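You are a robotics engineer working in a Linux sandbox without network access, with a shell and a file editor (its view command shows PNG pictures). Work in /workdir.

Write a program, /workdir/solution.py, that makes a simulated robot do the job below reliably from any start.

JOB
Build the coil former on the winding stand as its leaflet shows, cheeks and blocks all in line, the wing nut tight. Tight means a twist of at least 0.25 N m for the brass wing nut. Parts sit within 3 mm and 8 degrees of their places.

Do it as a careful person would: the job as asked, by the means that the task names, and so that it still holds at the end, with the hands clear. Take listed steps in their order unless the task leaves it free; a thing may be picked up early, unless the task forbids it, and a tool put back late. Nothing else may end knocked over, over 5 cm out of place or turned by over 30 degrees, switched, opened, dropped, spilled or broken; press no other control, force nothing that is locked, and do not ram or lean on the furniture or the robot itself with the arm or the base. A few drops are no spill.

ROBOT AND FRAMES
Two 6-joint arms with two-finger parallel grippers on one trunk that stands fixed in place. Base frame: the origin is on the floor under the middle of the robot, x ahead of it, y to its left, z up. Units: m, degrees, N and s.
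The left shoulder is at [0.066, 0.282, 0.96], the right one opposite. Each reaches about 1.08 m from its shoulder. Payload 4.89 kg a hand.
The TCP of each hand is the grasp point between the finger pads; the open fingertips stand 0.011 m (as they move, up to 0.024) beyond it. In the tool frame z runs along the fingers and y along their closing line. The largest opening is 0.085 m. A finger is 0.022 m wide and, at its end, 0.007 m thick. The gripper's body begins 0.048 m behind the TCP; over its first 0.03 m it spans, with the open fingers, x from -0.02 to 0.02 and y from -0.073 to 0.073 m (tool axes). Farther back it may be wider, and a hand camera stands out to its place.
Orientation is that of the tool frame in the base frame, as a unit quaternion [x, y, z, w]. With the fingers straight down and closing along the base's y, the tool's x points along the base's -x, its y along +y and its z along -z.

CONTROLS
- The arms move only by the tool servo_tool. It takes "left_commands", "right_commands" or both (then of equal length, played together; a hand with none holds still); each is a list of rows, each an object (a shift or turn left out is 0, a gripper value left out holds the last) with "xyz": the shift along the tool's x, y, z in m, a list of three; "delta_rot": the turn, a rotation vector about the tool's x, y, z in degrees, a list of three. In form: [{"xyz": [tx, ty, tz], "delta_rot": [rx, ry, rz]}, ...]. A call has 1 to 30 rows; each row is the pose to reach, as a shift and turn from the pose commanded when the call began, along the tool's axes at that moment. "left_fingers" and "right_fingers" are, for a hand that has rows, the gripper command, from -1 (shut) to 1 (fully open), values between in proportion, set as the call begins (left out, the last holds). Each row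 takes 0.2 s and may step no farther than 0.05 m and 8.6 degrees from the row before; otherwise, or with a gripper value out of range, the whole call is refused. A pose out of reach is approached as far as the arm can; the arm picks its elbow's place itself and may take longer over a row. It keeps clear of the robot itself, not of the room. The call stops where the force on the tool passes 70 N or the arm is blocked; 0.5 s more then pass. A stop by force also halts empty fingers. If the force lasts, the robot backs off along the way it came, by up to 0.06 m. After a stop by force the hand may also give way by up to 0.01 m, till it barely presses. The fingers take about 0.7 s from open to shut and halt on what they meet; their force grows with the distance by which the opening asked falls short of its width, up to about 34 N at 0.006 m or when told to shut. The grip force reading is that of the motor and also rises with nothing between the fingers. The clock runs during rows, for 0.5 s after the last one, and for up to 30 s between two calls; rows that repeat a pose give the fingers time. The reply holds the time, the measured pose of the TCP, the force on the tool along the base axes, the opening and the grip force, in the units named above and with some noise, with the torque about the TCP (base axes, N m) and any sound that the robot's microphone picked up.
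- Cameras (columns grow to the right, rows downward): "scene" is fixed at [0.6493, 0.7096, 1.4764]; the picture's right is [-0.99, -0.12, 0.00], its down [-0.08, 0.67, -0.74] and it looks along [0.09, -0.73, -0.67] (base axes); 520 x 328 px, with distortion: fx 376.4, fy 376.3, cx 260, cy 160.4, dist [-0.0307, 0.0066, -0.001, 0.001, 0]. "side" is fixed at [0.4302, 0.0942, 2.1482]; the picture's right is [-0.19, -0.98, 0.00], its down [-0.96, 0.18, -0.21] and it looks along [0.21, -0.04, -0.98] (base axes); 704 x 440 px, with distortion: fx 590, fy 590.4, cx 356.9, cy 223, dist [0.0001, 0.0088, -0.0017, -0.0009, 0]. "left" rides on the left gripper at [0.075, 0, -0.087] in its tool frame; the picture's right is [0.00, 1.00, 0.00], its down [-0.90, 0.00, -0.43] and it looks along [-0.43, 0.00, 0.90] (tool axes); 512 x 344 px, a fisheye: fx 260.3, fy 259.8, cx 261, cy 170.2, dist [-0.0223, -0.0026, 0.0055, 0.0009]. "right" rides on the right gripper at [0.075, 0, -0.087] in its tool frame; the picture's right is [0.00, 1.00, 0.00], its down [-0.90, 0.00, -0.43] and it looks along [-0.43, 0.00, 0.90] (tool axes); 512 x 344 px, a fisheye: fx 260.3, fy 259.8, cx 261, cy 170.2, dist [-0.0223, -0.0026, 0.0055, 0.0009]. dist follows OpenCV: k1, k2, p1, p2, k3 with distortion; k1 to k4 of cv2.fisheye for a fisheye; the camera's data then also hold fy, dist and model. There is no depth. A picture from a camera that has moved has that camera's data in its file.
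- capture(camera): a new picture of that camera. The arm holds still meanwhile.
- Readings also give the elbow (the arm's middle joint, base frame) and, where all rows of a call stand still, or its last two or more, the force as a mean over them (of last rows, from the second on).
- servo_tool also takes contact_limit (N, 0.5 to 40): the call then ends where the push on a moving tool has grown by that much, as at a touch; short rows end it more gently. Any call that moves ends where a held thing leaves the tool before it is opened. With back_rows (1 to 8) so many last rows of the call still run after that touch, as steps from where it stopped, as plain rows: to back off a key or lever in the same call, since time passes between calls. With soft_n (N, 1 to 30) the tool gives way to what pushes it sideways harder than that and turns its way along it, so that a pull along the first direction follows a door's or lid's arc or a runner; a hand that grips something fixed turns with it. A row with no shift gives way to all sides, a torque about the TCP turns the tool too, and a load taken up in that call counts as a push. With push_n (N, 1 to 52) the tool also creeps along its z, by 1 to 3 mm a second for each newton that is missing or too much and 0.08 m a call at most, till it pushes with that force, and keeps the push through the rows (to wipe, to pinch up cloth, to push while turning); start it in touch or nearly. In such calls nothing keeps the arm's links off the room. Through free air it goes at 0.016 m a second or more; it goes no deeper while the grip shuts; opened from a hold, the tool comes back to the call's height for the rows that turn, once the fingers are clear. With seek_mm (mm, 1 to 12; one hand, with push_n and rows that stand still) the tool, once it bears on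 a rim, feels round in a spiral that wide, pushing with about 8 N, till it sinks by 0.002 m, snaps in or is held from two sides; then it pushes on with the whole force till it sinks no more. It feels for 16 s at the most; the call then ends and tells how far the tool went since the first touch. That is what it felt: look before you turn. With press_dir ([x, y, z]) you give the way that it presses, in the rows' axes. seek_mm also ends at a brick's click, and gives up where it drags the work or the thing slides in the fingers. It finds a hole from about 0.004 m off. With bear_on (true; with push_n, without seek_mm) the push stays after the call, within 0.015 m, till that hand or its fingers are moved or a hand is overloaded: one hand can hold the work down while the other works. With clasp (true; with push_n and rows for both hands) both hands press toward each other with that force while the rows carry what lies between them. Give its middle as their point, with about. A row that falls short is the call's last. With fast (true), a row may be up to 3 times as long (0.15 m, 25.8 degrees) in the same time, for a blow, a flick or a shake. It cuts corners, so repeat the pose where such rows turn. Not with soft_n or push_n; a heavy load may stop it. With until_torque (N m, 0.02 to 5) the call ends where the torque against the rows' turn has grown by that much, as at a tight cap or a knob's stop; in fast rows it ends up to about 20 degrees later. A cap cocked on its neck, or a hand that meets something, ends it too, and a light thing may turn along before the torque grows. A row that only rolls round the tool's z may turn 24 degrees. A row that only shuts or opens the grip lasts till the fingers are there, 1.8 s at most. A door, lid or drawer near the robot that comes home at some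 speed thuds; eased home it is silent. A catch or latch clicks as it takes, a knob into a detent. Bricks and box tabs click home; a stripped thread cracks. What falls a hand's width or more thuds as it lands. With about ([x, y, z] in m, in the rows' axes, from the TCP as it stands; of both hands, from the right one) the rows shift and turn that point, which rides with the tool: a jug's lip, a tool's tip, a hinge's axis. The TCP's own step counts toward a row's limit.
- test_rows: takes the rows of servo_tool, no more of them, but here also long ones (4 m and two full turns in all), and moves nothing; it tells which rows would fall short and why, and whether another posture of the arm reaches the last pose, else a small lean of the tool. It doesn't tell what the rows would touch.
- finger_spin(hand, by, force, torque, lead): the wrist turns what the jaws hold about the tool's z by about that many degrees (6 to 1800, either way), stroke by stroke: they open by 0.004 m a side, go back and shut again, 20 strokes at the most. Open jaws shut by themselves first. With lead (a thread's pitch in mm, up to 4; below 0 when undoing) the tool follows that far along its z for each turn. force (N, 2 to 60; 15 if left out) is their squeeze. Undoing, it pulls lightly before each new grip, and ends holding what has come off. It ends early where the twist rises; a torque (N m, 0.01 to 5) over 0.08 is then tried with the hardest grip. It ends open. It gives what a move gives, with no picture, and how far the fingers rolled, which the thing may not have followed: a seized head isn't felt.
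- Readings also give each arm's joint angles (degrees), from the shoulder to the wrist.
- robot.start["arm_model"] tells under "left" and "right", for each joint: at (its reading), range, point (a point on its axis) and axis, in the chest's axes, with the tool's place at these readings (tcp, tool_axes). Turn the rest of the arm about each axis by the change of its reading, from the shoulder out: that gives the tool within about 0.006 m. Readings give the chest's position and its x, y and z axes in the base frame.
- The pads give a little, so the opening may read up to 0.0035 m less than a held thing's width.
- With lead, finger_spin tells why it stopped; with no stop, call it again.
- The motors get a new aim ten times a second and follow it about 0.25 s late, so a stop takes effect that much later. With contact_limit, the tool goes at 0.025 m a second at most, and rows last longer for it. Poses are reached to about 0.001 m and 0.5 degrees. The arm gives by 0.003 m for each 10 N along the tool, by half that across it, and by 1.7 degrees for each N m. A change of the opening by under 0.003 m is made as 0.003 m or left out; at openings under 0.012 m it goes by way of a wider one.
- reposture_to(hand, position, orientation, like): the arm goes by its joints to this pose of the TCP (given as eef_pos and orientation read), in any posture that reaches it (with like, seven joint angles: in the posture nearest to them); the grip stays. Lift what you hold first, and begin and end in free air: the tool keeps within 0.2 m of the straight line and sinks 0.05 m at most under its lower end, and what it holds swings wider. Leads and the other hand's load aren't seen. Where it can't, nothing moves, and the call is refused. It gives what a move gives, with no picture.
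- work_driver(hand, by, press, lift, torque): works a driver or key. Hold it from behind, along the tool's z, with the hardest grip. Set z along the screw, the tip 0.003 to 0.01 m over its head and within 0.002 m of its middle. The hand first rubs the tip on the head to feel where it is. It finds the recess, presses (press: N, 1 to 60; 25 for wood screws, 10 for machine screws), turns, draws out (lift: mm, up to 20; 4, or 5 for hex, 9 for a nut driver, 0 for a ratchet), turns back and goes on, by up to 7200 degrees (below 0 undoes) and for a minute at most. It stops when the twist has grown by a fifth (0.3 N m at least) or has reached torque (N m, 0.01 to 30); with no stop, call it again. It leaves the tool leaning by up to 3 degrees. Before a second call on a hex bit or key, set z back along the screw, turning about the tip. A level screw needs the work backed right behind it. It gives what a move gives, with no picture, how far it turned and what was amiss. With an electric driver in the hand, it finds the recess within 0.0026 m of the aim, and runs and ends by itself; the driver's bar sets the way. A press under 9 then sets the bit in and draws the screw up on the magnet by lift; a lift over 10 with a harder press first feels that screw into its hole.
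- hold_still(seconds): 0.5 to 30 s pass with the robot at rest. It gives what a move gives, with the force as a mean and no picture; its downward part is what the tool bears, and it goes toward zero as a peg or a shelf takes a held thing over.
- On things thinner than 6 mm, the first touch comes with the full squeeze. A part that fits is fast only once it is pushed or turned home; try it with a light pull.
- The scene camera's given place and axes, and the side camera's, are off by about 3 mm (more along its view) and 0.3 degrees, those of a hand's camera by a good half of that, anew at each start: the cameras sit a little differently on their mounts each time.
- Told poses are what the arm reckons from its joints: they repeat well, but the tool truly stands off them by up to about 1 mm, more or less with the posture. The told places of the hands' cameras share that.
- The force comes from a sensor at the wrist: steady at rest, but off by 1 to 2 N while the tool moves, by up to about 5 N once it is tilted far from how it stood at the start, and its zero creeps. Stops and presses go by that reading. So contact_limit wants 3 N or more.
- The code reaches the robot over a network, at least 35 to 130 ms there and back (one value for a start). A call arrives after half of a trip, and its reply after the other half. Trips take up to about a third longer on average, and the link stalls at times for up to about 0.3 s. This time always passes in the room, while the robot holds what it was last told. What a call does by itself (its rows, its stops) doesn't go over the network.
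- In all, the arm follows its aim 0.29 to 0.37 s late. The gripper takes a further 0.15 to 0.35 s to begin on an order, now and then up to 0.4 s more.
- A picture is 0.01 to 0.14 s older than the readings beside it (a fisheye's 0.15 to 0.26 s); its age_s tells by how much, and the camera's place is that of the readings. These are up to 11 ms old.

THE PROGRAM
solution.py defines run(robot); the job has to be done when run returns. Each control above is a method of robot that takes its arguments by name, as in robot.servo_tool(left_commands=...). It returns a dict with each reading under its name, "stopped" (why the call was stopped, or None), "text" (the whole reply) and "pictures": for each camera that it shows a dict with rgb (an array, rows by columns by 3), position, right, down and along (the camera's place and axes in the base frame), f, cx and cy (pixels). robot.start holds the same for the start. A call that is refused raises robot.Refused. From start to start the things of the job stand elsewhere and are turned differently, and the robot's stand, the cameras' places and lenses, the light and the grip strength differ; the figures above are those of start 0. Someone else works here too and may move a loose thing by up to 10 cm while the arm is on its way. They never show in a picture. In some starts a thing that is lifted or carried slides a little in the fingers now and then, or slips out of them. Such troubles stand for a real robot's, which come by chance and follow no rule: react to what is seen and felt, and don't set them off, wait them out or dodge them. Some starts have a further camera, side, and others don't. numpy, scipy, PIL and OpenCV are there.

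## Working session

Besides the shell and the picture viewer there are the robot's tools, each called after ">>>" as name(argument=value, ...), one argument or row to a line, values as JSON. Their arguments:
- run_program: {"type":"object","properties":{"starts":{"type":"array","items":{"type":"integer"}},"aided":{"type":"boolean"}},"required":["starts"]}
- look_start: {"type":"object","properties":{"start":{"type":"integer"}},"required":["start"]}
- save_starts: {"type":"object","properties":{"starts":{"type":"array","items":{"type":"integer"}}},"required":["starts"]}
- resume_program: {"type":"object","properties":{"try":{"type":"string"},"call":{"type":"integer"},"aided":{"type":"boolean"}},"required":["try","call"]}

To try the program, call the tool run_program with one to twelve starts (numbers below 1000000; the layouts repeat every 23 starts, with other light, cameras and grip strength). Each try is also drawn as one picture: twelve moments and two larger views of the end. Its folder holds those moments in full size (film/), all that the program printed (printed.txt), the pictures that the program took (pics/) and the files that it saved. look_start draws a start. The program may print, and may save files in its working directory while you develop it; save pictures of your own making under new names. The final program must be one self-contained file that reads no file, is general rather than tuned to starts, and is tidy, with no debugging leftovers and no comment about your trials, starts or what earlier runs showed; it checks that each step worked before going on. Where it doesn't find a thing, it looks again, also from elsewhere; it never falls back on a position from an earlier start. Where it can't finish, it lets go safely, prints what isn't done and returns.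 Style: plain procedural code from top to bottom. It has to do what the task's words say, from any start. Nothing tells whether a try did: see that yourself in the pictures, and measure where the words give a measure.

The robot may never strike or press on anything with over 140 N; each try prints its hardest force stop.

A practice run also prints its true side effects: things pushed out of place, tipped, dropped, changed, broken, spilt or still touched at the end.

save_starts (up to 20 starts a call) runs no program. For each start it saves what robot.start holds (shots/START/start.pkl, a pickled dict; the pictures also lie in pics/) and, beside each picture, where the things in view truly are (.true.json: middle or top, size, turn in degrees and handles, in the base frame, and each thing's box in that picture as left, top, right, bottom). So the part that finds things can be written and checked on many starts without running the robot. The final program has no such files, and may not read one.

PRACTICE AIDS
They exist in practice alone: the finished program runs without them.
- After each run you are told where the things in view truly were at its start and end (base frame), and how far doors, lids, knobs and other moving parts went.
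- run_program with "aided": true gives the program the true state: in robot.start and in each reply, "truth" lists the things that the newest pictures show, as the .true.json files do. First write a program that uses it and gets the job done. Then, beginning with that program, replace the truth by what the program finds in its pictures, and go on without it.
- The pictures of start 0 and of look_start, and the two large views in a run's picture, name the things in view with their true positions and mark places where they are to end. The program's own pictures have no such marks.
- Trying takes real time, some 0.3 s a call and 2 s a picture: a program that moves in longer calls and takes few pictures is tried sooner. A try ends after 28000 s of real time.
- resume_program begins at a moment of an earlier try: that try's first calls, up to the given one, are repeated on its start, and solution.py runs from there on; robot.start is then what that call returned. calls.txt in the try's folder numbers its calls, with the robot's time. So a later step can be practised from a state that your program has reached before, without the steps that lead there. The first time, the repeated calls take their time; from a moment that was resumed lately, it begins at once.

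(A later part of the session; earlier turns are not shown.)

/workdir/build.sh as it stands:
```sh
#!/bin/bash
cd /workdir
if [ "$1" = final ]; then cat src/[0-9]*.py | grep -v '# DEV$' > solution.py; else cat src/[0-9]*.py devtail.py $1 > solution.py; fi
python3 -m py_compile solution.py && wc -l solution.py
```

```bash
cd /workdir && cat src/5_plan.py src/6_job.py
```

```text
# ---------------------------------------------------------------- choosing a grip

def grip_width(name):
    return SPAN if name == NUT else SHAPES[name]['size'][1]


def neighbours(job, name):
    """The obstacles round a part that rise above its underside."""
    foot = foot_of(name, job['places'][name])
    return [(faces, low, high) for faces, low, high in obstacles(job, [name]) if high[2] > foot + 0.0025]


def finger_floor(job, name):
    """How low the fingertips may go beside a part: past its underside only where its edges overhang."""
    pose, (length, width, _) = job['places'][name], SHAPES[name]['size']
    beside = apply(pose, [(x, side * (width / 2 + out), -0.007) for x in np.linspace(-0.4, 0.4, 7) * length
                          for side in (-1, 1) for out in (0, 0.008, 0.017)])
    overhangs = beside[:, 2].min() > BENCH + BOARD and clearance(obstacles(job, [name]), beside) > 0.002
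    return max(BENCH, foot_of(name, pose)) + (-0.007 if overhangs and tilt_of(pose) < 3 else 0.0015)


def grips(job, name):
    """Ways to take a part across its width, or the nut by its wing tips, as (cost, tool pose).

    The closing line is level and the hand leans about it; a negative lean puts its camera over the part.
    """
    pose, (length, _, height), floor = job['places'][name], SHAPES[name]['size'], finger_floor(job, name)
    level, yaws, offsets, best_lean = height / 2, (0, 180), (0, 0.14, -0.14, 0.26, -0.26), -30
    if name == NUT:
        level, yaws, offsets, best_lean, height = WING_TIP, (90, 270), (0,), 40, 0.005
    elif name == 'collar':
        yaws, offsets = np.arange(0, 360, 30) - heading(pose[:, 0]) * (tilt_of(pose) < 45), (0,)
    pad = np.array(list(itertools.product(np.linspace(-0.011, 0.011, 23), [0], np.linspace(0, -0.03, 31))))
    pad += UP * tip_depth(grip_width(name))
    for yaw, lean, offset in itertools.product(yaws, (-48, -40, -30, -20, -10, 0, 10, 20, 30, 40), offsets):
        line = pose @ turn(z=yaw) @ shift([offset * length, 0, level])
        slope = abs(line[2, 1])
        middle = line[:3, 3] - UP * slope * grip_width(name) / 2
        points = apply(turn(y=-lean) @ DOWN, pad)
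        rise = max(floor - middle[2], -0.01) - points[:, 2].min()
        touching = points[abs(points[:, 2] + rise) <= height / 2]
        if slope < 0.42 and len(touching):
            place = turn(z=heading(line[:, 1]) - 90) @ shift([-touching[:, 0].mean(), 0, rise])
            cost = abs(abs(lean) - abs(best_lean)) / 30 + 0.6 * (lean * best_lean < 0) + 6 * abs(offset) + slope
            yield cost + 3 * ramp(len(touching), 60, 10), shift(middle) @ place @ turn(y=-lean) @ DOWN


def seat_of(job, hand, name):
    """Where a part belongs, as this arm sees the stand. The nut's is where its thread begins."""
    below = sum(SHAPES[part]['size'][2] for part in PARTS[:PARTS.index(name)])
    return job['stands'][hand] @ shift(UP * (STUD - LEAD_IN if name == NUT else PLATE + below))


def seats(job, hand, name):
    """The ways a part may sit on the stand, as (cost, pose)."""
    if hand not in job['stands']:
        return []
    return [(0, seat_of(job, hand, name) @ turn(z=yaw)) for yaw in range(0, 360, 20 if name in ('collar', NUT) else 180)]


def bench_room(job, points):
    """How far points lie inside the part of the bench on which things have been seen to stand."""
    sides = ConvexHull(np.vstack(job['bench'])[:, :2]).equations
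    return -(points[..., :2] @ sides[:, :2].T + sides[:, 2]).max(axis=-1)


def free_spots(job, name, near):
    """Roomy points of the bench within easy reach, best first."""
    hulls = obstacles(job, [name])
    steps = np.arange(-0.5, 0.5, 0.03)
    grid = apply(job['places']['stand'], list(itertools.product(steps, steps, [0]))) * LEVEL + UP * BENCH
    spots = []
    for spot in grid[bench_room(job, grid) > 0.03]:
        far = min(norm((spot - arm_base(hand))[:2]) for hand in job['stands'])
        spots.append((clearance(hulls, spot[None], 0.06) - 0.4 * max(0, far - 0.72)
                      - 0.05 * norm(spot - near[:3, 3]), spot))
    return [spot for _, spot in best_first(spots)]


def stopovers(job, hand, name, near):
    """Places to lay a part down for a better grip, as (cost, pose): its length, or the wings, toward the arm."""
    rest = turn(z=-90) @ SHAPES[NUT]['rests'][0] if name == NUT else np.eye(4)
    return [(4 + rank / 5 + abs(wrap(yaw, SHAPES[name]['period'])) / 45,
             shift(spot) @ turn(z=heading(outward(hand, spot)) + yaw) @ rest)
            for rank, spot in enumerate(free_spots(job, name, near)[:3]) for yaw in range(0, 360, 30)]


def is_on_stand(job, pose):
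    return norm((pose - job['places']['stand'])[:2, 3]) < 0.01


def is_under_stack(job, name):
    """Whether a part lies so far under the stand's plate, or the cheeks, that it would strike them when lifted."""
    pose = job['places'][name]
    column = hull_of(apply(job['places']['stand'], prism(oval(0.124, 0.061), -1, 1).reshape(-1, 3)))
    return not is_on_stand(job, pose) and clearance([column], apply(pose, skin(SHAPES[name]['solids'], 0.008))) < 0


def over_stud(job, pose):
    """The same pose just above the stud's end, where it lies on the stand; else a little above its place."""
    height = job['places']['stand'][2, 3] + STUD + 0.008 - pose[2, 3] if is_on_stand(job, pose) else 0.03
    return shift(UP * height) @ pose


def best_goal(job, hulls, hand, name, held, goals, limit=np.inf):
    """The least awkward of these places for a held part, as (cost, pose); the pose is None if none will do.

    One picture tells a part's distance poorly, so on the stand the camera should see it from above.
    """
    best = limit, None
    slant = np.degrees(np.arccos(unit((inv(held) @ CAMERA)[:3, 3])[2]))
    for cost, goal in sorted(goals, key=lambda item: item[0]):
        tool = goal @ inv(held)
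        lean = 180 - tilt_of(tool)
        cost += 2 * ramp(lean, 50, 80) + abs(posture(hand, tool)[1]) / 1000
        cost += is_on_stand(job, goal) * ramp(slant, 25, 75) * (8 if name == NUT else 0.5)
        if lean < 80 and cost < best[0]:
            cost += strain([], hand, over_stud(job, goal) @ inv(held), 0)
            cost += strain(hulls, hand, tool, grip_width(name) + 0.014) if cost < best[0] else 0
            if cost < best[0]:
                best = cost, goal
    return best


def best_grip(job, name):
    """The best way to take a part to its seat, or else to a better place: (hand, tool pose, opening), or None."""
    pose = job['places'][name]
    hulls, round_it = obstacles(job, [name] + job['mounted']), neighbours(job, name)
    least, best = np.inf, None
    for hand in hands_for(pose[:3, 3]):
        goals = seats(job, hand, name) + stopovers(job, hand, name, pose)
        for cost, tool in sorted(grips(job, name), key=lambda item: item[0]):
            cost += 0.3 * (not is_near(tool, tool_of(job, hand), 0.06, 8))
            if cost < least:
                extra, gap = min((strain(round_it, hand, tool, grip_width(name) + slack) + tight, grip_width(name) + slack)
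                                 for slack, tight in ((0.018, 0), (0.008, 0.5)))
                if cost + extra < least:
                    onward, goal = best_goal(job, hulls, hand, name, inv(tool) @ pose, goals, least - cost - extra)
                    if goal is not None:
                        least, best = cost + extra + onward, (hand, tool, gap)
    return best


def on_edge(name, pose):
    return name != NUT and tilt_of(pose) > 60


def drag_ways(job, name):
    """Shifts along which a part is free to slide, as (gain, shift): to more room, and off what it leans on."""
    pose, hulls = job['places'][name], neighbours(job, name)
    body = apply(pose, skin(SHAPES[name]['solids'], 0.008))
    downhill = pose[:3, 2] * LEVEL * (name != NUT)
    yaws, lengths = ((90, 270), (0.04,)) if on_edge(name, pose) else (range(0, 360, 15), (0.04, 0.08))
    for yaw, length in itertools.product(yaws, lengths):
        way = turn(z=heading(pose[:, 0]) + yaw)[:3, 0] * length
        rooms = [clearance(hulls, body + way * share) for share in np.linspace(0, 1, 9)]
        free = on_edge(name, pose) or min(rooms[1:]) >= min(rooms[0] - 0.002, 0.006)
        if free and bench_room(job, pose[:3, 3] + way) > min(0, bench_room(job, pose[:3, 3])):
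            helps = best_grip(dict(job, places={**job['places'], name: shift(way) @ pose}), name) is not None
            room = clearance(hulls, (body + way) * LEVEL + UP * BENCH)
            yield 3 * helps + 60 * room + 3 * unit(way) @ downhill, way


def best_drag(job, name):
    """How shut fingertips can best move a part to where it can be taken: (hand, tool pose, shift), or None.

    They start on top of the part, or beside its upper edge where it has to be pushed over.
    """
    pose, hulls, ways = job['places'][name], neighbours(job, name), list(drag_ways(job, name))
    offsets = np.array([0] if name in ('collar', NUT) else [0, 0.3, -0.3]) * SHAPES[name]['size'][0]
    leans = (0, 20, -20, 40, -40, -50, -60, -68)
    least, best = np.inf, None
    for offset, hand, yaw, lean in itertools.product(offsets, SIDES, range(0, 360, 20), leans):
        top = np.r_[apply(pose, [offset, 0, 0.005])[:2], corners_of(name, pose)[:, 2].max()]
        tool = shift(top) @ turn(z=yaw) @ turn(y=-lean) @ DOWN @ shift([-0.011 * np.sign(lean), 0, -tip_depth(0)])
        cost = abs(lean) / 40 + abs(posture(hand, tool)[1]) / 500 + 4 * bool(offset) + strain(hulls, hand, tool, 0)
        for gain, way in best_first((gain - 20 * way @ outward(hand, top), way) for gain, way in ways):
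            start = shift(-0.6 * way - UP * 0.006) @ tool if on_edge(name, pose) else tool
            if cost - gain < least and all(strain(hulls, hand, shift(way * share) @ start, 0) < 3
                                           for share in (0.1, 0.5, 1)):
                least, best = cost - gain, (hand, start, way)
    return best


# ---------------------------------------------------------------- handling the parts

def feel_to(job, hand, goal, stride=0.002, beyond=0.0, limit=4):
    """Move slowly to a goal and so far below it, and stop at a touch. Returns how far above the goal that was."""
    go_straight(job, hand, shift(UP * -beyond) @ goal, stride, contact_limit=limit)
    return (tool_of(job, hand) - goal)[2, 3]


def drag(job, name, plan):
    """Slide a part that no grip can take by pressing the shut fingertips on it, or push it over if it is on edge."""
    hand, tool, way = plan
    before = job['places'][name]
    travel(job, hand, shift(UP * 0.04) @ tool, WIDEST)
    if lies_still(job, hand, name) and norm((job['places'][name] - before)[:2, 3]) < 0.01:
        tool = shift((job['places'][name] - before)[:3, 3]) @ tool
        go_straight(job, hand, shift(UP * 0.02) @ tool)
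        set_gap(job, hand, 0)
        if on_edge(name, before):
            ready, manner = feel_to(job, hand, tool) < 0.002, {'contact_limit': 4}
        else:
            sink = np.ptp(corners_of(name, before)[:, 2]) / 2 + 0.003
            ready = feel_to(job, hand, tool, 0.0012, sink) < 0.004 and job['readings']['stopped']
            manner = {'push_n': 6, 'press_dir': (-tool[2, :3]).tolist(), 'contact_limit': 20}
        if ready:
            go_straight(job, hand, shift(way) @ tool_of(job, hand), 0.004, **manner)
            job['places'][name] = shift(way) @ job['places'][name]
        raise_by(job, hand, 0.04, 0.01)


def approach(job, name, plan):
    """Bring a hand over a part, and see that it lies there still. Returns the corrected plan, or None."""
    for _ in range(3):
        hand, tool, gap = plan
        travel(job, hand, shift(UP * 0.035) @ tool, gap)
        if not lies_still(job, hand, name):
            relocate(job, name, job['places'][name])
            break
        plan = best_grip(job, name)
        if plan is None or plan[0] == hand and is_near(tool, plan[1], 0.012, 12):
            return plan
    return None


def holds(job, hand):
    """Whether the fingers squeeze something as wide as the part that they should hold."""
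    return abs(gap_of(job, hand) - grip_width(job['held'][0])) < 0.0045 and reading(job, hand, 'grip_force') > 5


def pick(job, name, plan):
    """Take a part. Returns the hand that has lifted it, or None."""
    plan = approach(job, name, plan)
    if plan is None:
        return None
    hand, tool, gap = plan
    go_straight(job, hand, shift(UP * 0.025) @ tool, gap=gap)
    if feel_to(job, hand, tool, 0.003) < 0.004:
        job['held'] = name, inv(tool_of(job, hand)) @ job['places'][name]
        set_gap(job, hand, 0)
        if holds(job, hand):
            job['places'].pop(name)
            raise_by(job, hand, 0.03, 0.008)
            return hand
        job['held'] = None
        set_gap(job, hand, gap)
    raise_by(job, hand, 0.04, 0.01)
    return None


def inspect_grip(job, hand):
    """See how the held part sits in the fingers: as high as it was taken, unless it has slid. False if unclear."""
    name, held = job['held']
    view, tool = look(job, hand), tool_of(job, hand)
    seen, pose, _ = fit([view], SHAPES[name], tool @ held, (0.003, 0.003, 0.00005, 0.5, 0.5, 2))
    first = seen  # DEV
    if seen < (0.62 if name == NUT else 0.75):
        pad = UP * (tip_depth(grip_width(name)) - 0.006)
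        guesses = [tool @ shift([x, 0, z]) @ about(pad, turn(y=angle)) @ held
                   for x, z, angle in itertools.product((0, 0.007, -0.007), (0, 0.005), range(-60, 61, 15))]
        fits = [fit([view], SHAPES[name], guess, (0.005, 0.001, 0.003, 1, 5, 2), tool[:3, :3],
                    reaches=(12, 8, 6, 4, 3, 2, 1.5))[:2] for guess in guesses]
        seen, pose = best_first(fits + [(seen + 0.08, pose)])[0]
    job['held'] = name, inv(tool) @ pose
    say(f'  {name} {hand} lean {np.degrees(np.arcsin(-tool[2, 0])):.0f}: seen {first:.2f} {seen:.2f} change', (job['held'][1] - held)[:3, 3] * 1000, turn_of(job['held'][1] @ inv(held)), 'y', job['held'][1][1:2, 3] * 1000)  # DEV
    return seen > 0.55


def let_go(job, hand):
    """Open the fingers and lift them clear of the part."""
    name, held = job['held']
    job['places'][name], job['held'] = tool_of(job, hand) @ held, None
    set_gap(job, hand, gap_of(job, hand) + 0.014)
    raise_by(job, hand, (over_stud(job, job['places'][name]) - job['places'][name])[2, 3] + 0.02, 0.012)


def lower_onto_seat(job, hand, seat, may_seek):
    """Slide the held part down the arbor, giving way to its chamfers. True once it lies on its seat."""
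    name, held = job['held']
    goal, hover = seat @ inv(held), over_stud(job, seat) @ inv(held)
    go_straight(job, hand, hover, 0.006)
    free, short = reading(job, hand, 'force'), [np.inf, np.inf]
    while len(short) < 10 and holds(job, hand):
        short.append(feel_to(job, hand, goal, 0.0012, 0.004, 7))
        say('    stop', (tool_of(job, hand) - seat @ inv(held))[:3, 3] * 1000, reading(job, hand, 'force') - free, bool(job['readings']['stopped']))  # DEV
        if short[-1] < 0.0025 and holds(job, hand):
            return True
        if short[-1] > short[-3] - 0.0005:
            if not may_seek:
                break
            may_seek = False
            follow(job, hand, [tool_of(job, hand)] * 3, push_n=8, seek_mm=4, press_dir=(-goal[2, :3]).tolist())
            goal = shift((tool_of(job, hand) - goal)[:3, 3] * LEVEL) @ goal
        aside = (tool_of(job, hand) - goal)[:3, 3] + 0.0002 * (reading(job, hand, 'force') - free)
        goal = shift(np.clip(aside, -0.001, 0.001) * LEVEL) @ goal
        go_straight(job, hand, shift(UP * ((tool_of(job, hand) - goal)[2, 3] + 0.0005)) @ goal)
    raise_by(job, hand, (hover - tool_of(job, hand))[2, 3] + 0.004, 0.004)
    return False


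def lower_onto_stud(job, hand, seat):
    """Lower the nut till it touches the stud. That fixes its height, so a picture tells whether it is centred."""
    held = job['held'][1]
    go_straight(job, hand, over_stud(job, seat) @ inv(held), 0.006)
    short = feel_to(job, hand, seat @ inv(held), 0.001, 0.006)
    if job['readings']['stopped'] and holds(job, hand):
        view, tool = look(job, hand), tool_of(job, hand)
        seen, pose, _ = fit([view], SHAPES[NUT], shift(UP * -short) @ tool @ held, (0.003, 0.003, 0.0001, 2, 2, 2))
        job['held'] = NUT, inv(tool) @ pose
        print(f'  touch short {short * 1000:.1f} seen {seen:.2f}', (pose - seat)[:3, 3] * 1000, round(tilt_of(pose), 1))  # DEV
        if seen > 0.5 and is_near(pose, seat, 0.0012, 8):
            return True
    raise_by(job, hand, 0.015, 0.004)
    return False


def put_down(job, hand):
    """Lay what is still held on a free spot of the bench, turned for a good grip if the hand can do that."""
    name, held = job['held']
    now = tool_of(job, hand) @ held
    if set_gap(job, hand, 0) > 0.002:
        goal = best_goal(job, obstacles(job), hand, name, held, stopovers(job, hand, name, now))[1]
        if goal is None:
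            goal = shift(free_spots(job, name, now)[0] - np.r_[now[:2, 3], foot_of(name, now)]) @ now
        travel(job, hand, shift(UP * 0.05) @ goal @ inv(held))
        if not job['readings']['stopped']:
            feel_to(job, hand, goal @ inv(held), beyond=0.004)
            let_go(job, hand)
    job['held'] = None


def see_on_stand(job, hand, name):
    """Look from two sides whether a part is threaded on the stand. Returns its height there, or None."""
    stand, shape = job['stands'][hand], SHAPES[name]
    lowest, highest, enough = (inv(stand) @ seat_of(job, hand, name))[2, 3], SHOULDER, 0.6
    if name == NUT:
        lowest, highest, enough = STACK_TOP, STUD, 0.45
    views = list(filter(None, [look_at(job, apply(stand, UP * STUD), 0.13, [hand], yaw) for yaw in (45, -45)]))
    fits = [fit(views, shape, stand @ shift(UP * height) @ turn(z=angle), (0.001, 0.001, 0.003, 0.3, 0.3, 10))[:2]
            for height in np.linspace(lowest, highest, 3) for angle in range(0, 180, 15)]
    for seen, pose in best_first(fits):
        height = (inv(stand) @ pose)[2, 3]
        if seen > 0.45: print(f'  on stand {name} {seen:.2f}', brief(inv(stand) @ pose))  # DEV
        if seen > enough and height > lowest - 0.003 and colour_share(views[0], shape, pose) > 0.3:
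            job['places'][name] = pose
            return height
    return None


def deliver(job, hand):
    """Thread the held part onto the stand. False where it was lost, or had to be laid down for another grip."""
    name, missed = job['held'][0], False
    for _ in range(5):
        held = job['held'][1]
        seat = best_goal(job, obstacles(job, job['mounted']), hand, name, held, seats(job, hand, name))[1]
        if seat is None or not holds(job, hand):
            break
        travel(job, hand, shift(UP * 0.02) @ over_stud(job, seat) @ inv(held))
        if not holds(job, hand) or not inspect_grip(job, hand):
            break
        if is_near(held, job['held'][1], 0.005, 5):
            if lower_onto_stud(job, hand, seat) if name == NUT else lower_onto_seat(job, hand, seat, missed):
                let_go(job, hand)
                return True
            missed = True
    put_down(job, hand)
    return False


def find_fallen(job, hand, name):
    """Look for a part that has left the fingers. True if it has fallen onto its seat."""
    near, seat = shift(tool_of(job, hand)[:3, 3]), seat_of(job, hand, name)
    if norm((near - seat)[:2, 3]) < 0.05 and see_on_stand(job, hand, name) is not None:
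        return any(is_near(job['places'][name], pose, 0.002, 10) for _, pose in seats(job, hand, name))
    relocate(job, name, near)
    return False


def mount(job, name):
    """Bring a part to its seat on the stand. One that cannot well be taken is first slid to a better place."""
    misses = drags = 0
    for _ in range(20):
        if name not in job['places']:
            survey(job)
        if name not in job['places']:
            raise RuntimeError(f'the {name} is nowhere to be seen')
        grip = best_grip(job, name)
        awkward = grip is None or misses >= 3 or drags < 3 and is_under_stack(job, name)
        slide = best_drag(job, name) if awkward else None
        if slide:
            drag(job, name, slide)
            relocate(job, name, job['places'][name])
            misses, drags = 0, drags + 1
        elif grip:
            hand = pick(job, name, grip)
            misses = 0 if hand else misses + 1
            if hand and (deliver(job, hand) or name not in job['places'] and find_fallen(job, hand, name)):
                job['mounted'].append(name)
                return
        elif misses < 3:
            relocate(job, name, job['places'][name])
            misses += 1
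        else:
            raise RuntimeError(f'no hand can get at the {name}')
    raise RuntimeError(f'the {name} would not go onto the stand')
```

```bash
cd /workdir && cat src/7_nut.py src/8_run.py; cat dev.py show.py tr.sh mkres.py ed.py
```

```text
# ---------------------------------------------------------------- the wing nut

FORK = 0.029                # opening at which the fingers drive the wings without clamping the boss
SLACK = 42                  # the wings trail the fingers by this angle
CLEAR = 0.068               # opening at which the fingers pass the wings
STROKE_END = 115            # roll of the wrist at the end of a stroke
TIGHT = 0.45                # twist in N m that the nut is given, well over the 0.25 asked


def fork_pose(job, hand, height):
    """The pose that straddles a nut at this height on the stand; it leans no more than the reach demands."""
    wings = apply(job['stands'][hand], UP * (height + 0.016))
    upright = shift(wings + UP * (tip_depth(FORK) - 0.01)) @ DOWN
    poses = [about(wings, leaning(hand, wings, lean)) @ upright for lean in range(20)]
    return next((pose for pose in poses if posture(hand, pose)[0] > 0.006), poses[-1])


def fork_cost(job, hand):
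    fork = fork_pose(job, hand, STUD)
    hulls = obstacles(job, ['stand'] + PARTS)
    return 180 - tilt_of(fork) + max(strain(hulls, hand, rolled(hand, fork, roll), CLEAR) for roll in range(-160, 130, 40))


def rolled(hand, tool, roll):
    return tool @ turn(z=roll - posture(hand, tool)[1])


def roll_to(job, hand, fork, roll, stride, **options):
    """Roll the wrist. The first row also sets the pose right, so it is short; a torque stop needs it to turn."""
    first = posture(hand, tool_of(job, hand))[1]
    first += np.clip(roll - first, -4, 4)
    rolls = np.linspace(first, roll, 2 + int(abs(roll - first) / stride))
    return follow(job, hand, [rolled(hand, fork, angle) for angle in rolls], **options)


def twist_home(job, hand, fork, idle):
    """Turn on by single degrees till the wrist feels the full twist. False if the nut still runs freely."""
    for step in range(25):
        twist = reading(job, hand, 'ft_torque')[2] - idle
        if twist > TIGHT:
            print('  twist', round(twist, 2), step)  # DEV
            return True
        if step > 8 and twist < 0.1:
            break
        follow(job, hand, [rolled(hand, fork, posture(hand, tool_of(job, hand))[1] + 1.2)] * 3)
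    return False


def run_down(job, hand, height):
    """Screw the nut down by half turns, slowly where it nears the collar. True once it bears the full twist."""
    fork = fork_pose(job, hand, height)
    wings = posture(hand, fork)[1] + heading((inv(fork) @ job['places'][NUT])[:, 0])
    wings = wrap(wings + 70, 180) - 70
    travel(job, hand, shift(UP * 0.03) @ rolled(hand, fork, wings), CLEAR)
    tight, astride = False, feel_to(job, hand, rolled(hand, fork, wings), 0.003) < 0.003
    while astride and not tight and height > STACK_TOP - 0.003:
        fork, idle = fork_pose(job, hand, max(height, STACK_TOP)), reading(job, hand, 'ft_torque')[2]
        set_gap(job, hand, FORK)
        if not roll_to(job, hand, fork, STROKE_END, 20 if height > STACK_TOP + 0.003 else 2.5, until_torque=0.3):
            tight = twist_home(job, hand, fork, idle)
        reached = posture(hand, tool_of(job, hand))[1]
        roll_to(job, hand, fork, reached - 10, 20)
        set_gap(job, hand, CLEAR)
        if tight or reached < STROKE_END - 30:
            break
        height -= PITCH * (reached - SLACK - wings) / 360
        wings = reached - SLACK - 180
        roll_to(job, hand, fork, wings, 20)
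    raise_by(job, hand, 0.04, 0.012)
    return tight


def fasten_nut(job):
    """Set the nut on the stud and screw it down till it is both tight and seen to sit on the collar."""
    hand = min(job['stands'], key=lambda hand: fork_cost(job, hand))
    tight = False
    for _ in range(7):
        if NUT not in job['mounted']:
            mount(job, NUT)
        height = see_on_stand(job, hand, NUT)
        if height is None:
            job['mounted'].remove(NUT)
            job['places'].pop(NUT)
        elif tight and height < STACK_TOP + 0.004:
            return
        else:
            tight = run_down(job, hand, min(height, STUD - LEAD_IN))
    raise RuntimeError('the wing nut does not come down tight on the collar')


# ---------------------------------------------------------------- the job

def take_back_cheek_first(job):
    """The two large cheeks are alike; the one that lies farther back on the board goes on first."""
    names = [name for name in STACK if 'large cheek' in name and name in job['places']]
    poses = best_first(((inv(job['places']['leaflet']) @ job['places'][name])[1, 3], job['places'][name]) for name in names)
    job['places'].update((name, pose) for name, (_, pose) in zip(names, poses))


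def build(job):
    find_stand(job)
    for hand in SIDES:
        measure_stand(job, hand)
    if not job['stands']:
        raise RuntimeError('neither hand gets a clear view of the stand')
    survey(job)
    take_back_cheek_first(job)
    job['bench'] = [corners_of(name, pose) for name, pose in job['places'].items() if name not in MARGINS]
    for name in STACK:
        mount(job, name)
    fasten_nut(job)


def withdraw(job):
    """Lay down what is still held, straight below the hand if it gets nowhere else, and take that hand away."""
    hand = job['working']
    if job['held']:
        try:
            put_down(job, hand)
        except (RuntimeError, job['robot'].Refused):
            feel_to(job, hand, tool_of(job, hand), 0.004, tool_of(job, hand)[2, 3] - BENCH)
            let_go(job, hand)
    if hand:
        park(job, hand)


def run(robot):
    job = {'robot': robot, 'readings': dict(robot.start),
           'places': {},        # where each thing is, by its name
           'bench': [],         # points that are known to lie on the bench
           'stands': {},        # the stand as each arm sees it
           'lenses': {hand: np.eye(4) for hand in SIDES},
           'working': None,     # the hand that is not parked
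           'held': None,        # the name of the part in that hand, and its pose in the tool frame
           'mounted': []}
    try:
        build(job)
        print('The coil former is built and its wing nut is tight.')
    except (RuntimeError, robot.Refused) as trouble:
        left = [f'mounting the {name}' for name in PARTS if name not in job['mounted']]
        print(f"Stopped: {trouble}. Not done: {', '.join(left + ['tightening the wing nut'])}.")
    try:
        withdraw(job)
    except (RuntimeError, robot.Refused) as trouble:
        print(f'The hand could not be taken clear: {trouble}.')
import pickle, glob, json, os, time, sys
for f in sorted(glob.glob('/workdir/src/[0-9]*.py')): exec(compile(open(f).read(), f, 'exec'))
from vis0 import sheet
np.set_printoptions(precision=2, suppress=True, linewidth=220)
lay = pickle.load(open('/workdir/layouts.pkl', 'rb'))
def short(n): return {'brass wing nut': NUT, 'steel clamp collar': 'collar', 'ribbed parts board':'board','coil former leaflet':'leaflet','white wire spool':'spool'}.get(n, n.replace(' former', ''))
def overlay(view, shape, pose, scale=4, pad=10, size=None):
    P, E, n, d, c, _ = find_edges(view, shape, pose, 1.5); uv = project(view, P)
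    lo = np.clip(uv.min(0) - pad, 0, np.array(view['rgb'].shape[1::-1])-20).astype(int); hi = np.maximum((uv.max(0) + pad).astype(int),lo+20)
    im = view['rgb'][lo[1]:hi[1], lo[0]:hi[0]].astype(np.uint8)
    if size: scale = size / max(im.shape)
    im = cv2.resize(im, None, fx=scale, fy=scale, interpolation=cv2.INTER_CUBIC)
    for p, w in zip(uv, c):
        if w > 0: cv2.circle(im, tuple(np.round((p - lo + .5) * scale - .5).astype(int).tolist()), 1 if scale>2.5 else 0, (0, 255, 0) if w > .5 else (0, 160, 255), -1)
    return im
def start_views(d):
    out = {}
    for cam, pic in d['pictures'].items():
        b = []
        if cam in ('left', 'right'):
            T = shift(d[cam + '_eef_pos']); T[:3, :3] = Rotation.from_quat(d[cam + '_orientation']).as_matrix()
            b = [apply(T, s) for s in jaw_solids(.085)]
        out[cam] = make_view(pic, b)
    return out

def load(run):
    return pickle.load(open(f'/workdir/runs/{run}/log.pkl','rb'))
def view_of(e, lens=None, blockers=()):
    if e['tool'] is None: return make_view(e['pic'])
    return make_view(e['pic'], [apply(e['tool'], s) for s in jaw_solids(e['gap'])]+list(blockers), e['lens'] if lens is None else lens)
def brief(x): return f'<{(x[:3, 3]*1000).round(1)} yaw {heading(x[:, 0]):.1f} tilt {tilt_of(x):.1f}>'
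def truth_of(s):
    out={}
    for t in lay[s%23][2]:
        n=short(t['name'])
        if n=='large cheek': n='second large cheek' if 'first large cheek' in out else 'first large cheek'
        out[n]=np.array(t['centre'])
    st=lay[s%23]; R=turn(z=round(st[1]/90)*90-90)
    for n,p in {'blue carton':(.73,-.47),'red carton':(.88,-.5),'spool':(1.15,-.28)}.items(): out[n]=st[0]+apply(R,[p[0]-.85,p[1]-.01,0])
    out['board']=np.mean([v for k,v in out.items() if 'cheek' in k],axis=0)
    return out
exec(open('dev.py').read())
# show.py run i[:name] ...
L=load(sys.argv[1]); ims=[]
for a in sys.argv[2:]:
    i=int(a.split(':')[0]); e=L[i]; v=view_of(e); im=cv2.resize(e['pic']['rgb'],None,fx=1.35,fy=1.35,interpolation=cv2.INTER_CUBIC)
    if ':' in a:
        n=a.split(':')[1]; nx=L[min(i+1,len(L)-1)]; p=nx['places'].get(n)
        if p is not None:
            P,*_=find_edges(v,SHAPES[n],p,1.5)
            for q in project(v,P): cv2.circle(im,tuple(np.round((q+.5)*1.35-.5).astype(int).tolist()),0,(255,0,255),-1)
    cv2.putText(im,str(i),(5,20),0,.7,(255,255,0),2); ims.append(im)
sheet(ims,'v/a.png')
#!/bin/bash
grep -v '^best_grip' runs/$1/trace.txt | sed -e 's/(\(left\|right\) hand): the force on the tool changed.*/touch/' -e 's/; the commanded pose.*//' | cut -c1-230
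import sys,pickle,base64
job=pickle.load(open(sys.argv[1],'rb')); job.pop('readings',None)
open('x_res.py','w').write(f'''
import base64
def build(job):
    job.update(pickle.loads(base64.b64decode({base64.b64encode(pickle.dumps(job))!r})))
    todo = [n for n in PARTS if n not in job['mounted']]
    if todo and {int(sys.argv[3]) if len(sys.argv)>3 else 1}: relocate(job, todo[0], job['places'][todo[0]])
    for name in todo[:{int(sys.argv[2])}] or [NUT]:
        fasten_nut(job) if name == NUT else mount(job, name)
''')
import re,glob
def rep(name,new):
    for f in sorted(glob.glob('/workdir/src/*.py')):
        s=open(f).read()
        m=re.search(r'^def '+name+r'\(.*?\n\n\n|^def '+name+r'\(.*\Z',s,re.S|re.M)
        if m:
            open(f,'w').write(s[:m.start()]+(new.strip('\n')+('\n\n\n' if m.group().endswith('\n\n\n') else '\n') if new else '')+s[m.end():]); return
    raise KeyError(name)
def sub(old,new):
    hits=[f for f in sorted(glob.glob('/workdir/src/*.py')) if old in open(f).read()]
    assert len(hits)==1 and open(hits[0]).read().count(old)==1,(old,hits)
    s=open(hits[0]).read(); open(hits[0],'w').write(s.replace(old,new))
```

```bash
cd /workdir && ./build.sh && cat runs/022_start21/printed.txt | head -60; ./tr.sh 022_start21 | tail -32
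```

```text
1529 solution.py
  !! call 65 ['heard: thud']
  DROP first large cheek 5 19 [944.4 244.2 920.2] 65
  * put_down ['left'] 68
  * relocate ['first large cheek'] 71
  !! call 77 ['stopped in row 3 (left hand): the held t']
  !! call 78 ['stopped in row 3 (left hand): the held t']
  * drag ['first large cheek'] 91
  * relocate ['first large cheek'] 94
  DROP large block 0 18 [ 808.3 -306.5  889.7] 119
  * put_down ['right'] 122
  * relocate ['large block'] 125
  !! call 154 ['heard: thud']
  DROP second large cheek 6 22 [823.6 177.5 920. ] 154
  * put_down ['left'] 157
  * relocate ['second large cheek'] 160
  * drag ['second large cheek'] 168
  * relocate ['second large cheek'] 172
  * drag ['second large cheek'] 180
  * relocate ['second large cheek'] 184
  * drag ['second large cheek'] 192
  * relocate ['second large cheek'] 196
  * drag ['second large cheek'] 204
  * relocate ['second large cheek'] 208
  * drag ['second large cheek'] 216
  * relocate ['second large cheek'] 220
  * drag ['second large cheek'] 228
  * relocate ['second large cheek'] 232
  * drag ['second large cheek'] 240
  * relocate ['second large cheek'] 244
  * drag ['second large cheek'] 252
  * relocate ['second large cheek'] 256
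  * drag ['second large cheek'] 264
  * relocate ['second large cheek'] 268
  * drag ['second large cheek'] 276
  * relocate ['second large cheek'] 280
  * drag ['second large cheek'] 288
  * relocate ['second large cheek'] 292
  * drag ['second large cheek'] 300
  * relocate ['second large cheek'] 304
  * drag ['second large cheek'] 312
  * relocate ['second large cheek'] 316
  * drag ['second large cheek'] 324
  * relocate ['second large cheek'] 328
  * drag ['second large cheek'] 336
  * relocate ['second large cheek'] 340
  * drag ['second large cheek'] 348
  * relocate ['second large cheek'] 352
  * drag ['second large cheek'] 360
  * relocate ['second large cheek'] 364
  * drag ['second large cheek'] 372
  * relocate ['second large cheek'] 376
  * drag ['second large cheek'] 384
  * relocate ['second large cheek'] 388
Stopped: the second large cheek would not go onto the stand. Not done: mounting the second large cheek, mounting the medium block, mounting the medium cheek, mounting the small block, mounting the small cheek, mounting the collar, mounting the wing nut, tightening the wing nut.
peak twist 0.3 force 5.9 calls 389 looks 71 real 721 cpu 147
   [call 366] t 964.1 right 20 [0.7971, 0.148, 0.8136] F [-1.2, 0.8, 0.4] T [-0.1, -0.12, -0.01] gap 0.0851 0.0 j7 9.7 
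   [look 67 call 368] right ['f', 'drag', 'lies_still']
  recheck second large cheek seen 0.90 of 0.55 colour 1.00 round 0.00 <[795.2 146.7 736.1] yaw 164.2 tilt 7.1> 4
recheck(second large cheek) @368 -> True
   [call 369] t 966.5 right 2 [0.7979, 0.1468, 0.7924] F [-1.2, 0.6, 0.4] T [-0.11, -0.12, -0.01] gap 0.0851 0.0 j7 9.6 
   [call 370] t 968.9 right 3 [0.7979, 0.1468, 0.7923] F [-1.4, 0.7, 0.7] T [-0.11, -0.12, -0.01] gap 0.0 19.7 j7 9.6 
set_gap(right) @370 -> 0.0000
   [call 371] t 974.9 right 26 [0.7972, 0.1469, 0.7631] F [-1.3, 0.4, 1.4] T [-0.07, -0.14, 0.0] gap 0.0 19.3 j7 9.6 
feel_to(right) @371 -> -0.0092
   [call 372] t 976.6 right 5 [0.7967, 0.1467, 0.8019] F [-1.2, 0.8, 0.5] T [-0.1, -0.1, -0.03] gap 0.0 18.9 j7 9.6 
drag(second large cheek) @372 -> None
   [look 68 call 376] left ['f', 'relocate', 'look_at']
  recheck second large cheek seen 0.98 of 0.7 colour 1.00 round 0.00 <[795.6 147.2 736.1] yaw 163.4 tilt 7.1> 4
recheck(second large cheek) @376 -> True
relocate(second large cheek) @376 -> None
best_drag(second large cheek) @376 -> [right, <[797.6 147.3 772.3] yaw -160.0 tilt 160.0>, [-0.1 -0.1  0. ]]
   [call 377] t 996.0 left 14 [0.5196, 0.3282, 1.1705] F [2.1, -0.2, 0.2] T [0.05, 0.26, -0.1] gap 0.0851 0.0 j7 -42.6 
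   [call 378] t 1000.9 right 20 [0.797, 0.1496, 0.8159] F [-1.1, 0.6, 0.5] T [-0.08, -0.1, -0.01] gap 0.0851 0.1 j7 9.8 
   [look 69 call 380] right ['f', 'drag', 'lies_still']
  recheck second large cheek seen 0.94 of 0.55 colour 1.00 round 0.00 <[795.3 146.5 736.1] yaw 164.1 tilt 7.0> 4
recheck(second large cheek) @380 -> True
   [call 381] t 1003.4 right 2 [0.7981, 0.1464, 0.7923] F [-1.3, 0.6, 0.3] T [-0.1, -0.13, -0.01] gap 0.0851 0.1 j7 9.5 
   [call 382] t 1005.5 right 3 [0.798, 0.1464, 0.7922] F [-1.1, 0.3, 0.3] T [-0.06, -0.09, 0.01] gap 0.0 19.2 j7 9.5 
set_gap(right) @382 -> 0.0000
   [call 383] t 1011.5 right 26 [0.7973, 0.1471, 0.7633] F [-0.7, 0.5, 2.5] T [-0.09, -0.03, -0.01] gap 0.0 18.9 j7 9.6 
feel_to(right) @383 -> -0.0090
   [call 384] t 1013.3 right 5 [0.7965, 0.1467, 0.8024] F [-1.3, 0.2, 0.0] T [-0.02, -0.14, 0.0] gap 0.0 19.7 j7 9.6 
drag(second large cheek) @384 -> None
   [look 70 call 388] left ['f', 'relocate', 'look_at']
  recheck second large cheek seen 0.99 of 0.7 colour 1.00 round 0.00 <[795.6 147.  736.1] yaw 163.4 tilt 7.0> 4
recheck(second large cheek) @388 -> True
relocate(second large cheek) @388 -> None
```

```bash
cd /workdir && cat runs/022_start9/printed.txt | head -12; ./tr.sh 022_start9 | tail -22
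```

```text
  !! call 68 ['heard: thud']
  DROP first large cheek 14 20 [853.1 -65.8 919.6] 68
  * put_down ['left'] 71
  * relocate ['first large cheek'] 98
  !! call 125 ['heard: thud']
  DROP large block 31 40 [ 856.8 -111.1  979.3] 125
  * put_down ['right'] 128
  * relocate ['large block'] 140
  * drag ['large block'] 148
  * relocate ['large block'] 151
  * drag ['second large cheek'] 176
  * relocate ['second large cheek'] 179
   [call 356] t 879.2 left 5 [0.9473, 0.0666, 0.8055] F [1.1, 1.4, 0.1] T [-0.19, 0.13, -0.07] gap 0.0 19.5 j7 -6.6 
drag(second large cheek) @356 -> None
   [look 76 call 359] left ['f', 'relocate', 'look_at']
  recheck second large cheek seen 0.98 of 0.7 colour 1.00 round 0.03 <[944.8  66.3 739.2] yaw 36.2 tilt 8.1> 4
recheck(second large cheek) @359 -> True
relocate(second large cheek) @359 -> None
best_drag(second large cheek) @359 -> [left, <[947.4  65.8 779. ] yaw 160.0 tilt 160.0>, [-0.1 -0.   0. ]]
   [call 360] t 892.0 left 3 [0.9475, 0.0657, 0.8188] F [0.4, 1.8, -0.1] T [-0.23, 0.03, -0.06] gap 0.0848 0.0 j7 -6.7 
   [look 77 call 362] left ['f', 'drag', 'lies_still']
  recheck second large cheek seen 0.99 of 0.55 colour 1.00 round 0.02 <[945.   66.7 739.2] yaw 36.1 tilt 8.1> 4
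recheck(second large cheek) @362 -> True
   [call 363] t 894.4 left 2 [0.9476, 0.066, 0.7982] F [0.3, 1.7, -0.2] T [-0.22, 0.01, -0.05] gap 0.0848 0.0 j7 -6.6 
   [call 364] t 896.7 left 3 [0.9476, 0.066, 0.7984] F [0.1, 2.1, -0.1] T [-0.27, -0.02, -0.06] gap 0.0 15.1 j7 -6.6 
set_gap(left) @364 -> 0.0000
   [call 365] t 903.1 left 28 [0.9479, 0.0656, 0.7665] F [1.2, 1.6, 1.3] T [-0.21, 0.1, -0.04] gap 0.0 15.3 j7 -6.6 
feel_to(left) @365 -> -0.0124
   [call 366] t 904.8 left 5 [0.9475, 0.0664, 0.8052] F [0.8, 1.1, 0.0] T [-0.14, 0.1, -0.04] gap 0.0 15.4 j7 -6.6 
drag(second large cheek) @366 -> None
   [look 78 call 369] left ['f', 'relocate', 'look_at']
  recheck second large cheek seen 0.98 of 0.7 colour 1.00 round 0.04 <[944.9  66.4 739.2] yaw 36.3 tilt 8.1> 4
recheck(second large cheek) @369 -> True
relocate(second large cheek) @369 -> None
```

```bash
cd /workdir && tail -12 runs/022_start5/printed.txt; ./tr.sh 022_start5 | tail -75 | cut -c1-190 | head -70
```

```text
  * put_down ['left'] 218
  * relocate ['medium cheek'] 230
  !! call 254 ['heard: thud']
  DROP small block 3 13 [718.4 -78.6 919.4] 254
  * put_down ['left'] 257
  * relocate ['small block'] 261
  DROP small cheek 1 17 [876.4 163.2 920.4] 289
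  * put_down ['left'] 292
  * relocate ['small cheek'] 295
  * relocate ['small cheek'] 346
Stopped: the small cheek is nowhere to be seen. Not done: mounting the small cheek, mounting the collar, mounting the wing nut, tightening the wing nut.
peak twist 0.17 force 24.0 calls 378 looks 75 real 662 cpu 132
feel_to(left) @275 -> 0.0011
    stop [0.4 0.3 1.1] [0.3 0.1 1.3] True
   [call 276] t 596.3 left 3 [0.85, 0.0174, 0.8521] F [2.0, -0.8, -1.7] T [-0.03, 0.24, -0.14] gap 0.04 0.0 j7 101.9 
set_gap(left) @276 -> 0.0400
   [call 277] t 598.3 left 6 [0.8495, 0.0176, 0.9181] F [1.7, -1.0, -2.8] T [-0.1, 0.22, -0.14] gap 0.04 0.1 j7 101.9 
deliver(left) @277 -> True
mount(small block) @277 -> None
   [look 49 call 280] left ['pick', 'approach', 'lies_still']
  recheck small cheek seen 0.87 of 0.7 colour 1.00 round 0.00 <[876.  163.8 748.6] yaw 17.2 tilt 0.6> 24
recheck(small cheek) @280 -> True
   [look 50 call 283] left ['pick', 'approach', 'lies_still']
  recheck small cheek seen 0.94 of 0.55 colour 1.00 round 0.00 <[875.8 163.4 748.6] yaw 17.3 tilt 0.6> 4
recheck(small cheek) @283 -> True
   [call 285] t 608.9 left 9 [0.8763, 0.1635, 0.7738] F [0.3, 0.6, -0.5] T [-0.1, 0.05, 0.01] gap 0.0569 0.0 j7 24.2 
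feel_to(left) @285 -> -0.0002
   [call 286] t 610.8 left 3 [0.8763, 0.1633, 0.774] F [0.5, 0.6, -0.6] T [-0.09, 0.08, 0.01] gap 0.04 44.2 j7 24.2 
set_gap(left) @286 -> 0.0400
pick(small cheek) @287 -> left
   [call 288] t 613.7 left 1 [0.8765, 0.1638, 0.8378] F [0.0, 0.1, -1.5] T [-0.02, 0.05, -0.02] gap 0.04 43.9 j7 24.1 
   [call 289] t 615.0 left 3 [0.8764, 0.1632, 0.9204] F [-0.1, 0.3, -1.1] T [-0.05, 0.02, -0.02] gap 0.046 0.1 j7 24.2 
   [call 290] t 616.2 left 2 [0.875, 0.1641, 0.9404] F [0.3, 0.1, -1.2] T [-0.03, 0.06, -0.02] gap 0.046 0.1 j7 24.1 
   [call 291] t 618.2 left 3 [0.8747, 0.1637, 0.9405] F [-0.3, 0.3, -1.0] T [-0.04, -0.04, -0.01] gap 0.0 31.9 j7 24.2 
set_gap(left) @291 -> 0.0000
   [call 292] t 619.6 left 3 [0.8747, 0.1637, 0.9405] F [-0.3, 0.5, -1.2] T [-0.07, -0.03, -0.01] gap 0.0 32.2 j7 24.2 
set_gap(left) @292 -> 0.0000
put_down(left) @292 -> None
deliver(left) @292 -> False
   [look 51 call 295] left ['f', 'relocate', 'look_at']
  recheck small cheek seen 0.84 of 0.7 colour 1.00 round 0.00 <[872.8 152.9 747.1] yaw 167.3 tilt 17.7> 24
recheck(small cheek) @295 -> True
relocate(small cheek) @295 -> None
   [look 52 call 298] left ['pick', 'approach', 'lies_still']
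  recheck small cheek seen 0.84 of 0.55 colour 1.00 round 0.00 <[871.7 153.5 747.1] yaw 167.6 tilt 17.7> 24
recheck(small cheek) @298 -> True
   [call 300] t 629.6 left 9 [0.8513, 0.157, 0.7669] F [-0.5, 0.5, -0.2] T [-0.08, -0.06, 0.0] gap 0.0571 0.0 j7 -3.5 
feel_to(left) @300 -> -0.0000
   [call 301] t 631.5 left 3 [0.8527, 0.1582, 0.7798] F [-3.4, 5.4, 23.1] T [-0.49, 0.02, -0.07] gap 0.0156 44.7 j7 -3.9 
set_gap(left) @301 -> 0.0156
   [call 302] t 634.3 left 3 [0.8532, 0.1582, 0.779] F [-0.5, 0.2, -0.8] T [-0.03, -0.06, -0.01] gap 0.058 0.1 j7 -4.0 
set_gap(left) @302 -> 0.0580
pick(small cheek) @303 -> None
   [look 53 call 306] left ['pick', 'approach', 'lies_still']
recheck(small cheek) @306 -> False
   [look 54 call 309] left ['f', 'relocate', 'look_at']
recheck(small cheek) @309 -> False
   [look 55 call 312] left ['f', 'relocate', 'look_at']
recheck(small cheek) @312 -> False
   [look 56 call 315] left ['f', 'relocate', 'look_at']
recheck(small cheek) @315 -> False
   [look 57 call 319] right ['f', 'survey', 'look_at']
   [look 58 call 323] left ['f', 'survey', 'look_at']
   [look 59 call 326] left ['f', 'survey', 'look_at']
   [look 60 call 329] left ['survey', 'assign', 'look_at']
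recheck(small cheek) @329 -> False
   [look 61 call 333] right ['f', 'survey', 'look_at']
   [look 62 call 336] right ['f', 'survey', 'look_at']
   [look 63 call 340] left ['f', 'survey', 'look_at']
   [look 64 call 343] left ['f', 'survey', 'look_at']
   [look 65 call 346] left ['survey', 'assign', 'look_at']
recheck(small cheek) @346 -> False
survey() @346 -> None
relocate(small cheek) @346 -> None
pick(small cheek) @346 -> None
   [look 66 call 350] right ['f', 'survey', 'look_at']
   [look 67 call 354] left ['f', 'survey', 'look_at']
   [look 68 call 357] left ['f', 'survey', 'look_at']
   [look 69 call 360] left ['survey', 'assign', 'look_at']
recheck(small cheek) @360 -> False
   [look 70 call 364] right ['f', 'survey', 'look_at']
   [look 71 call 367] right ['f', 'survey', 'look_at']
```

```bash
cd /workdir && python3 show.py 022_start5 52 53 54 55
```

```text
(no output)
```

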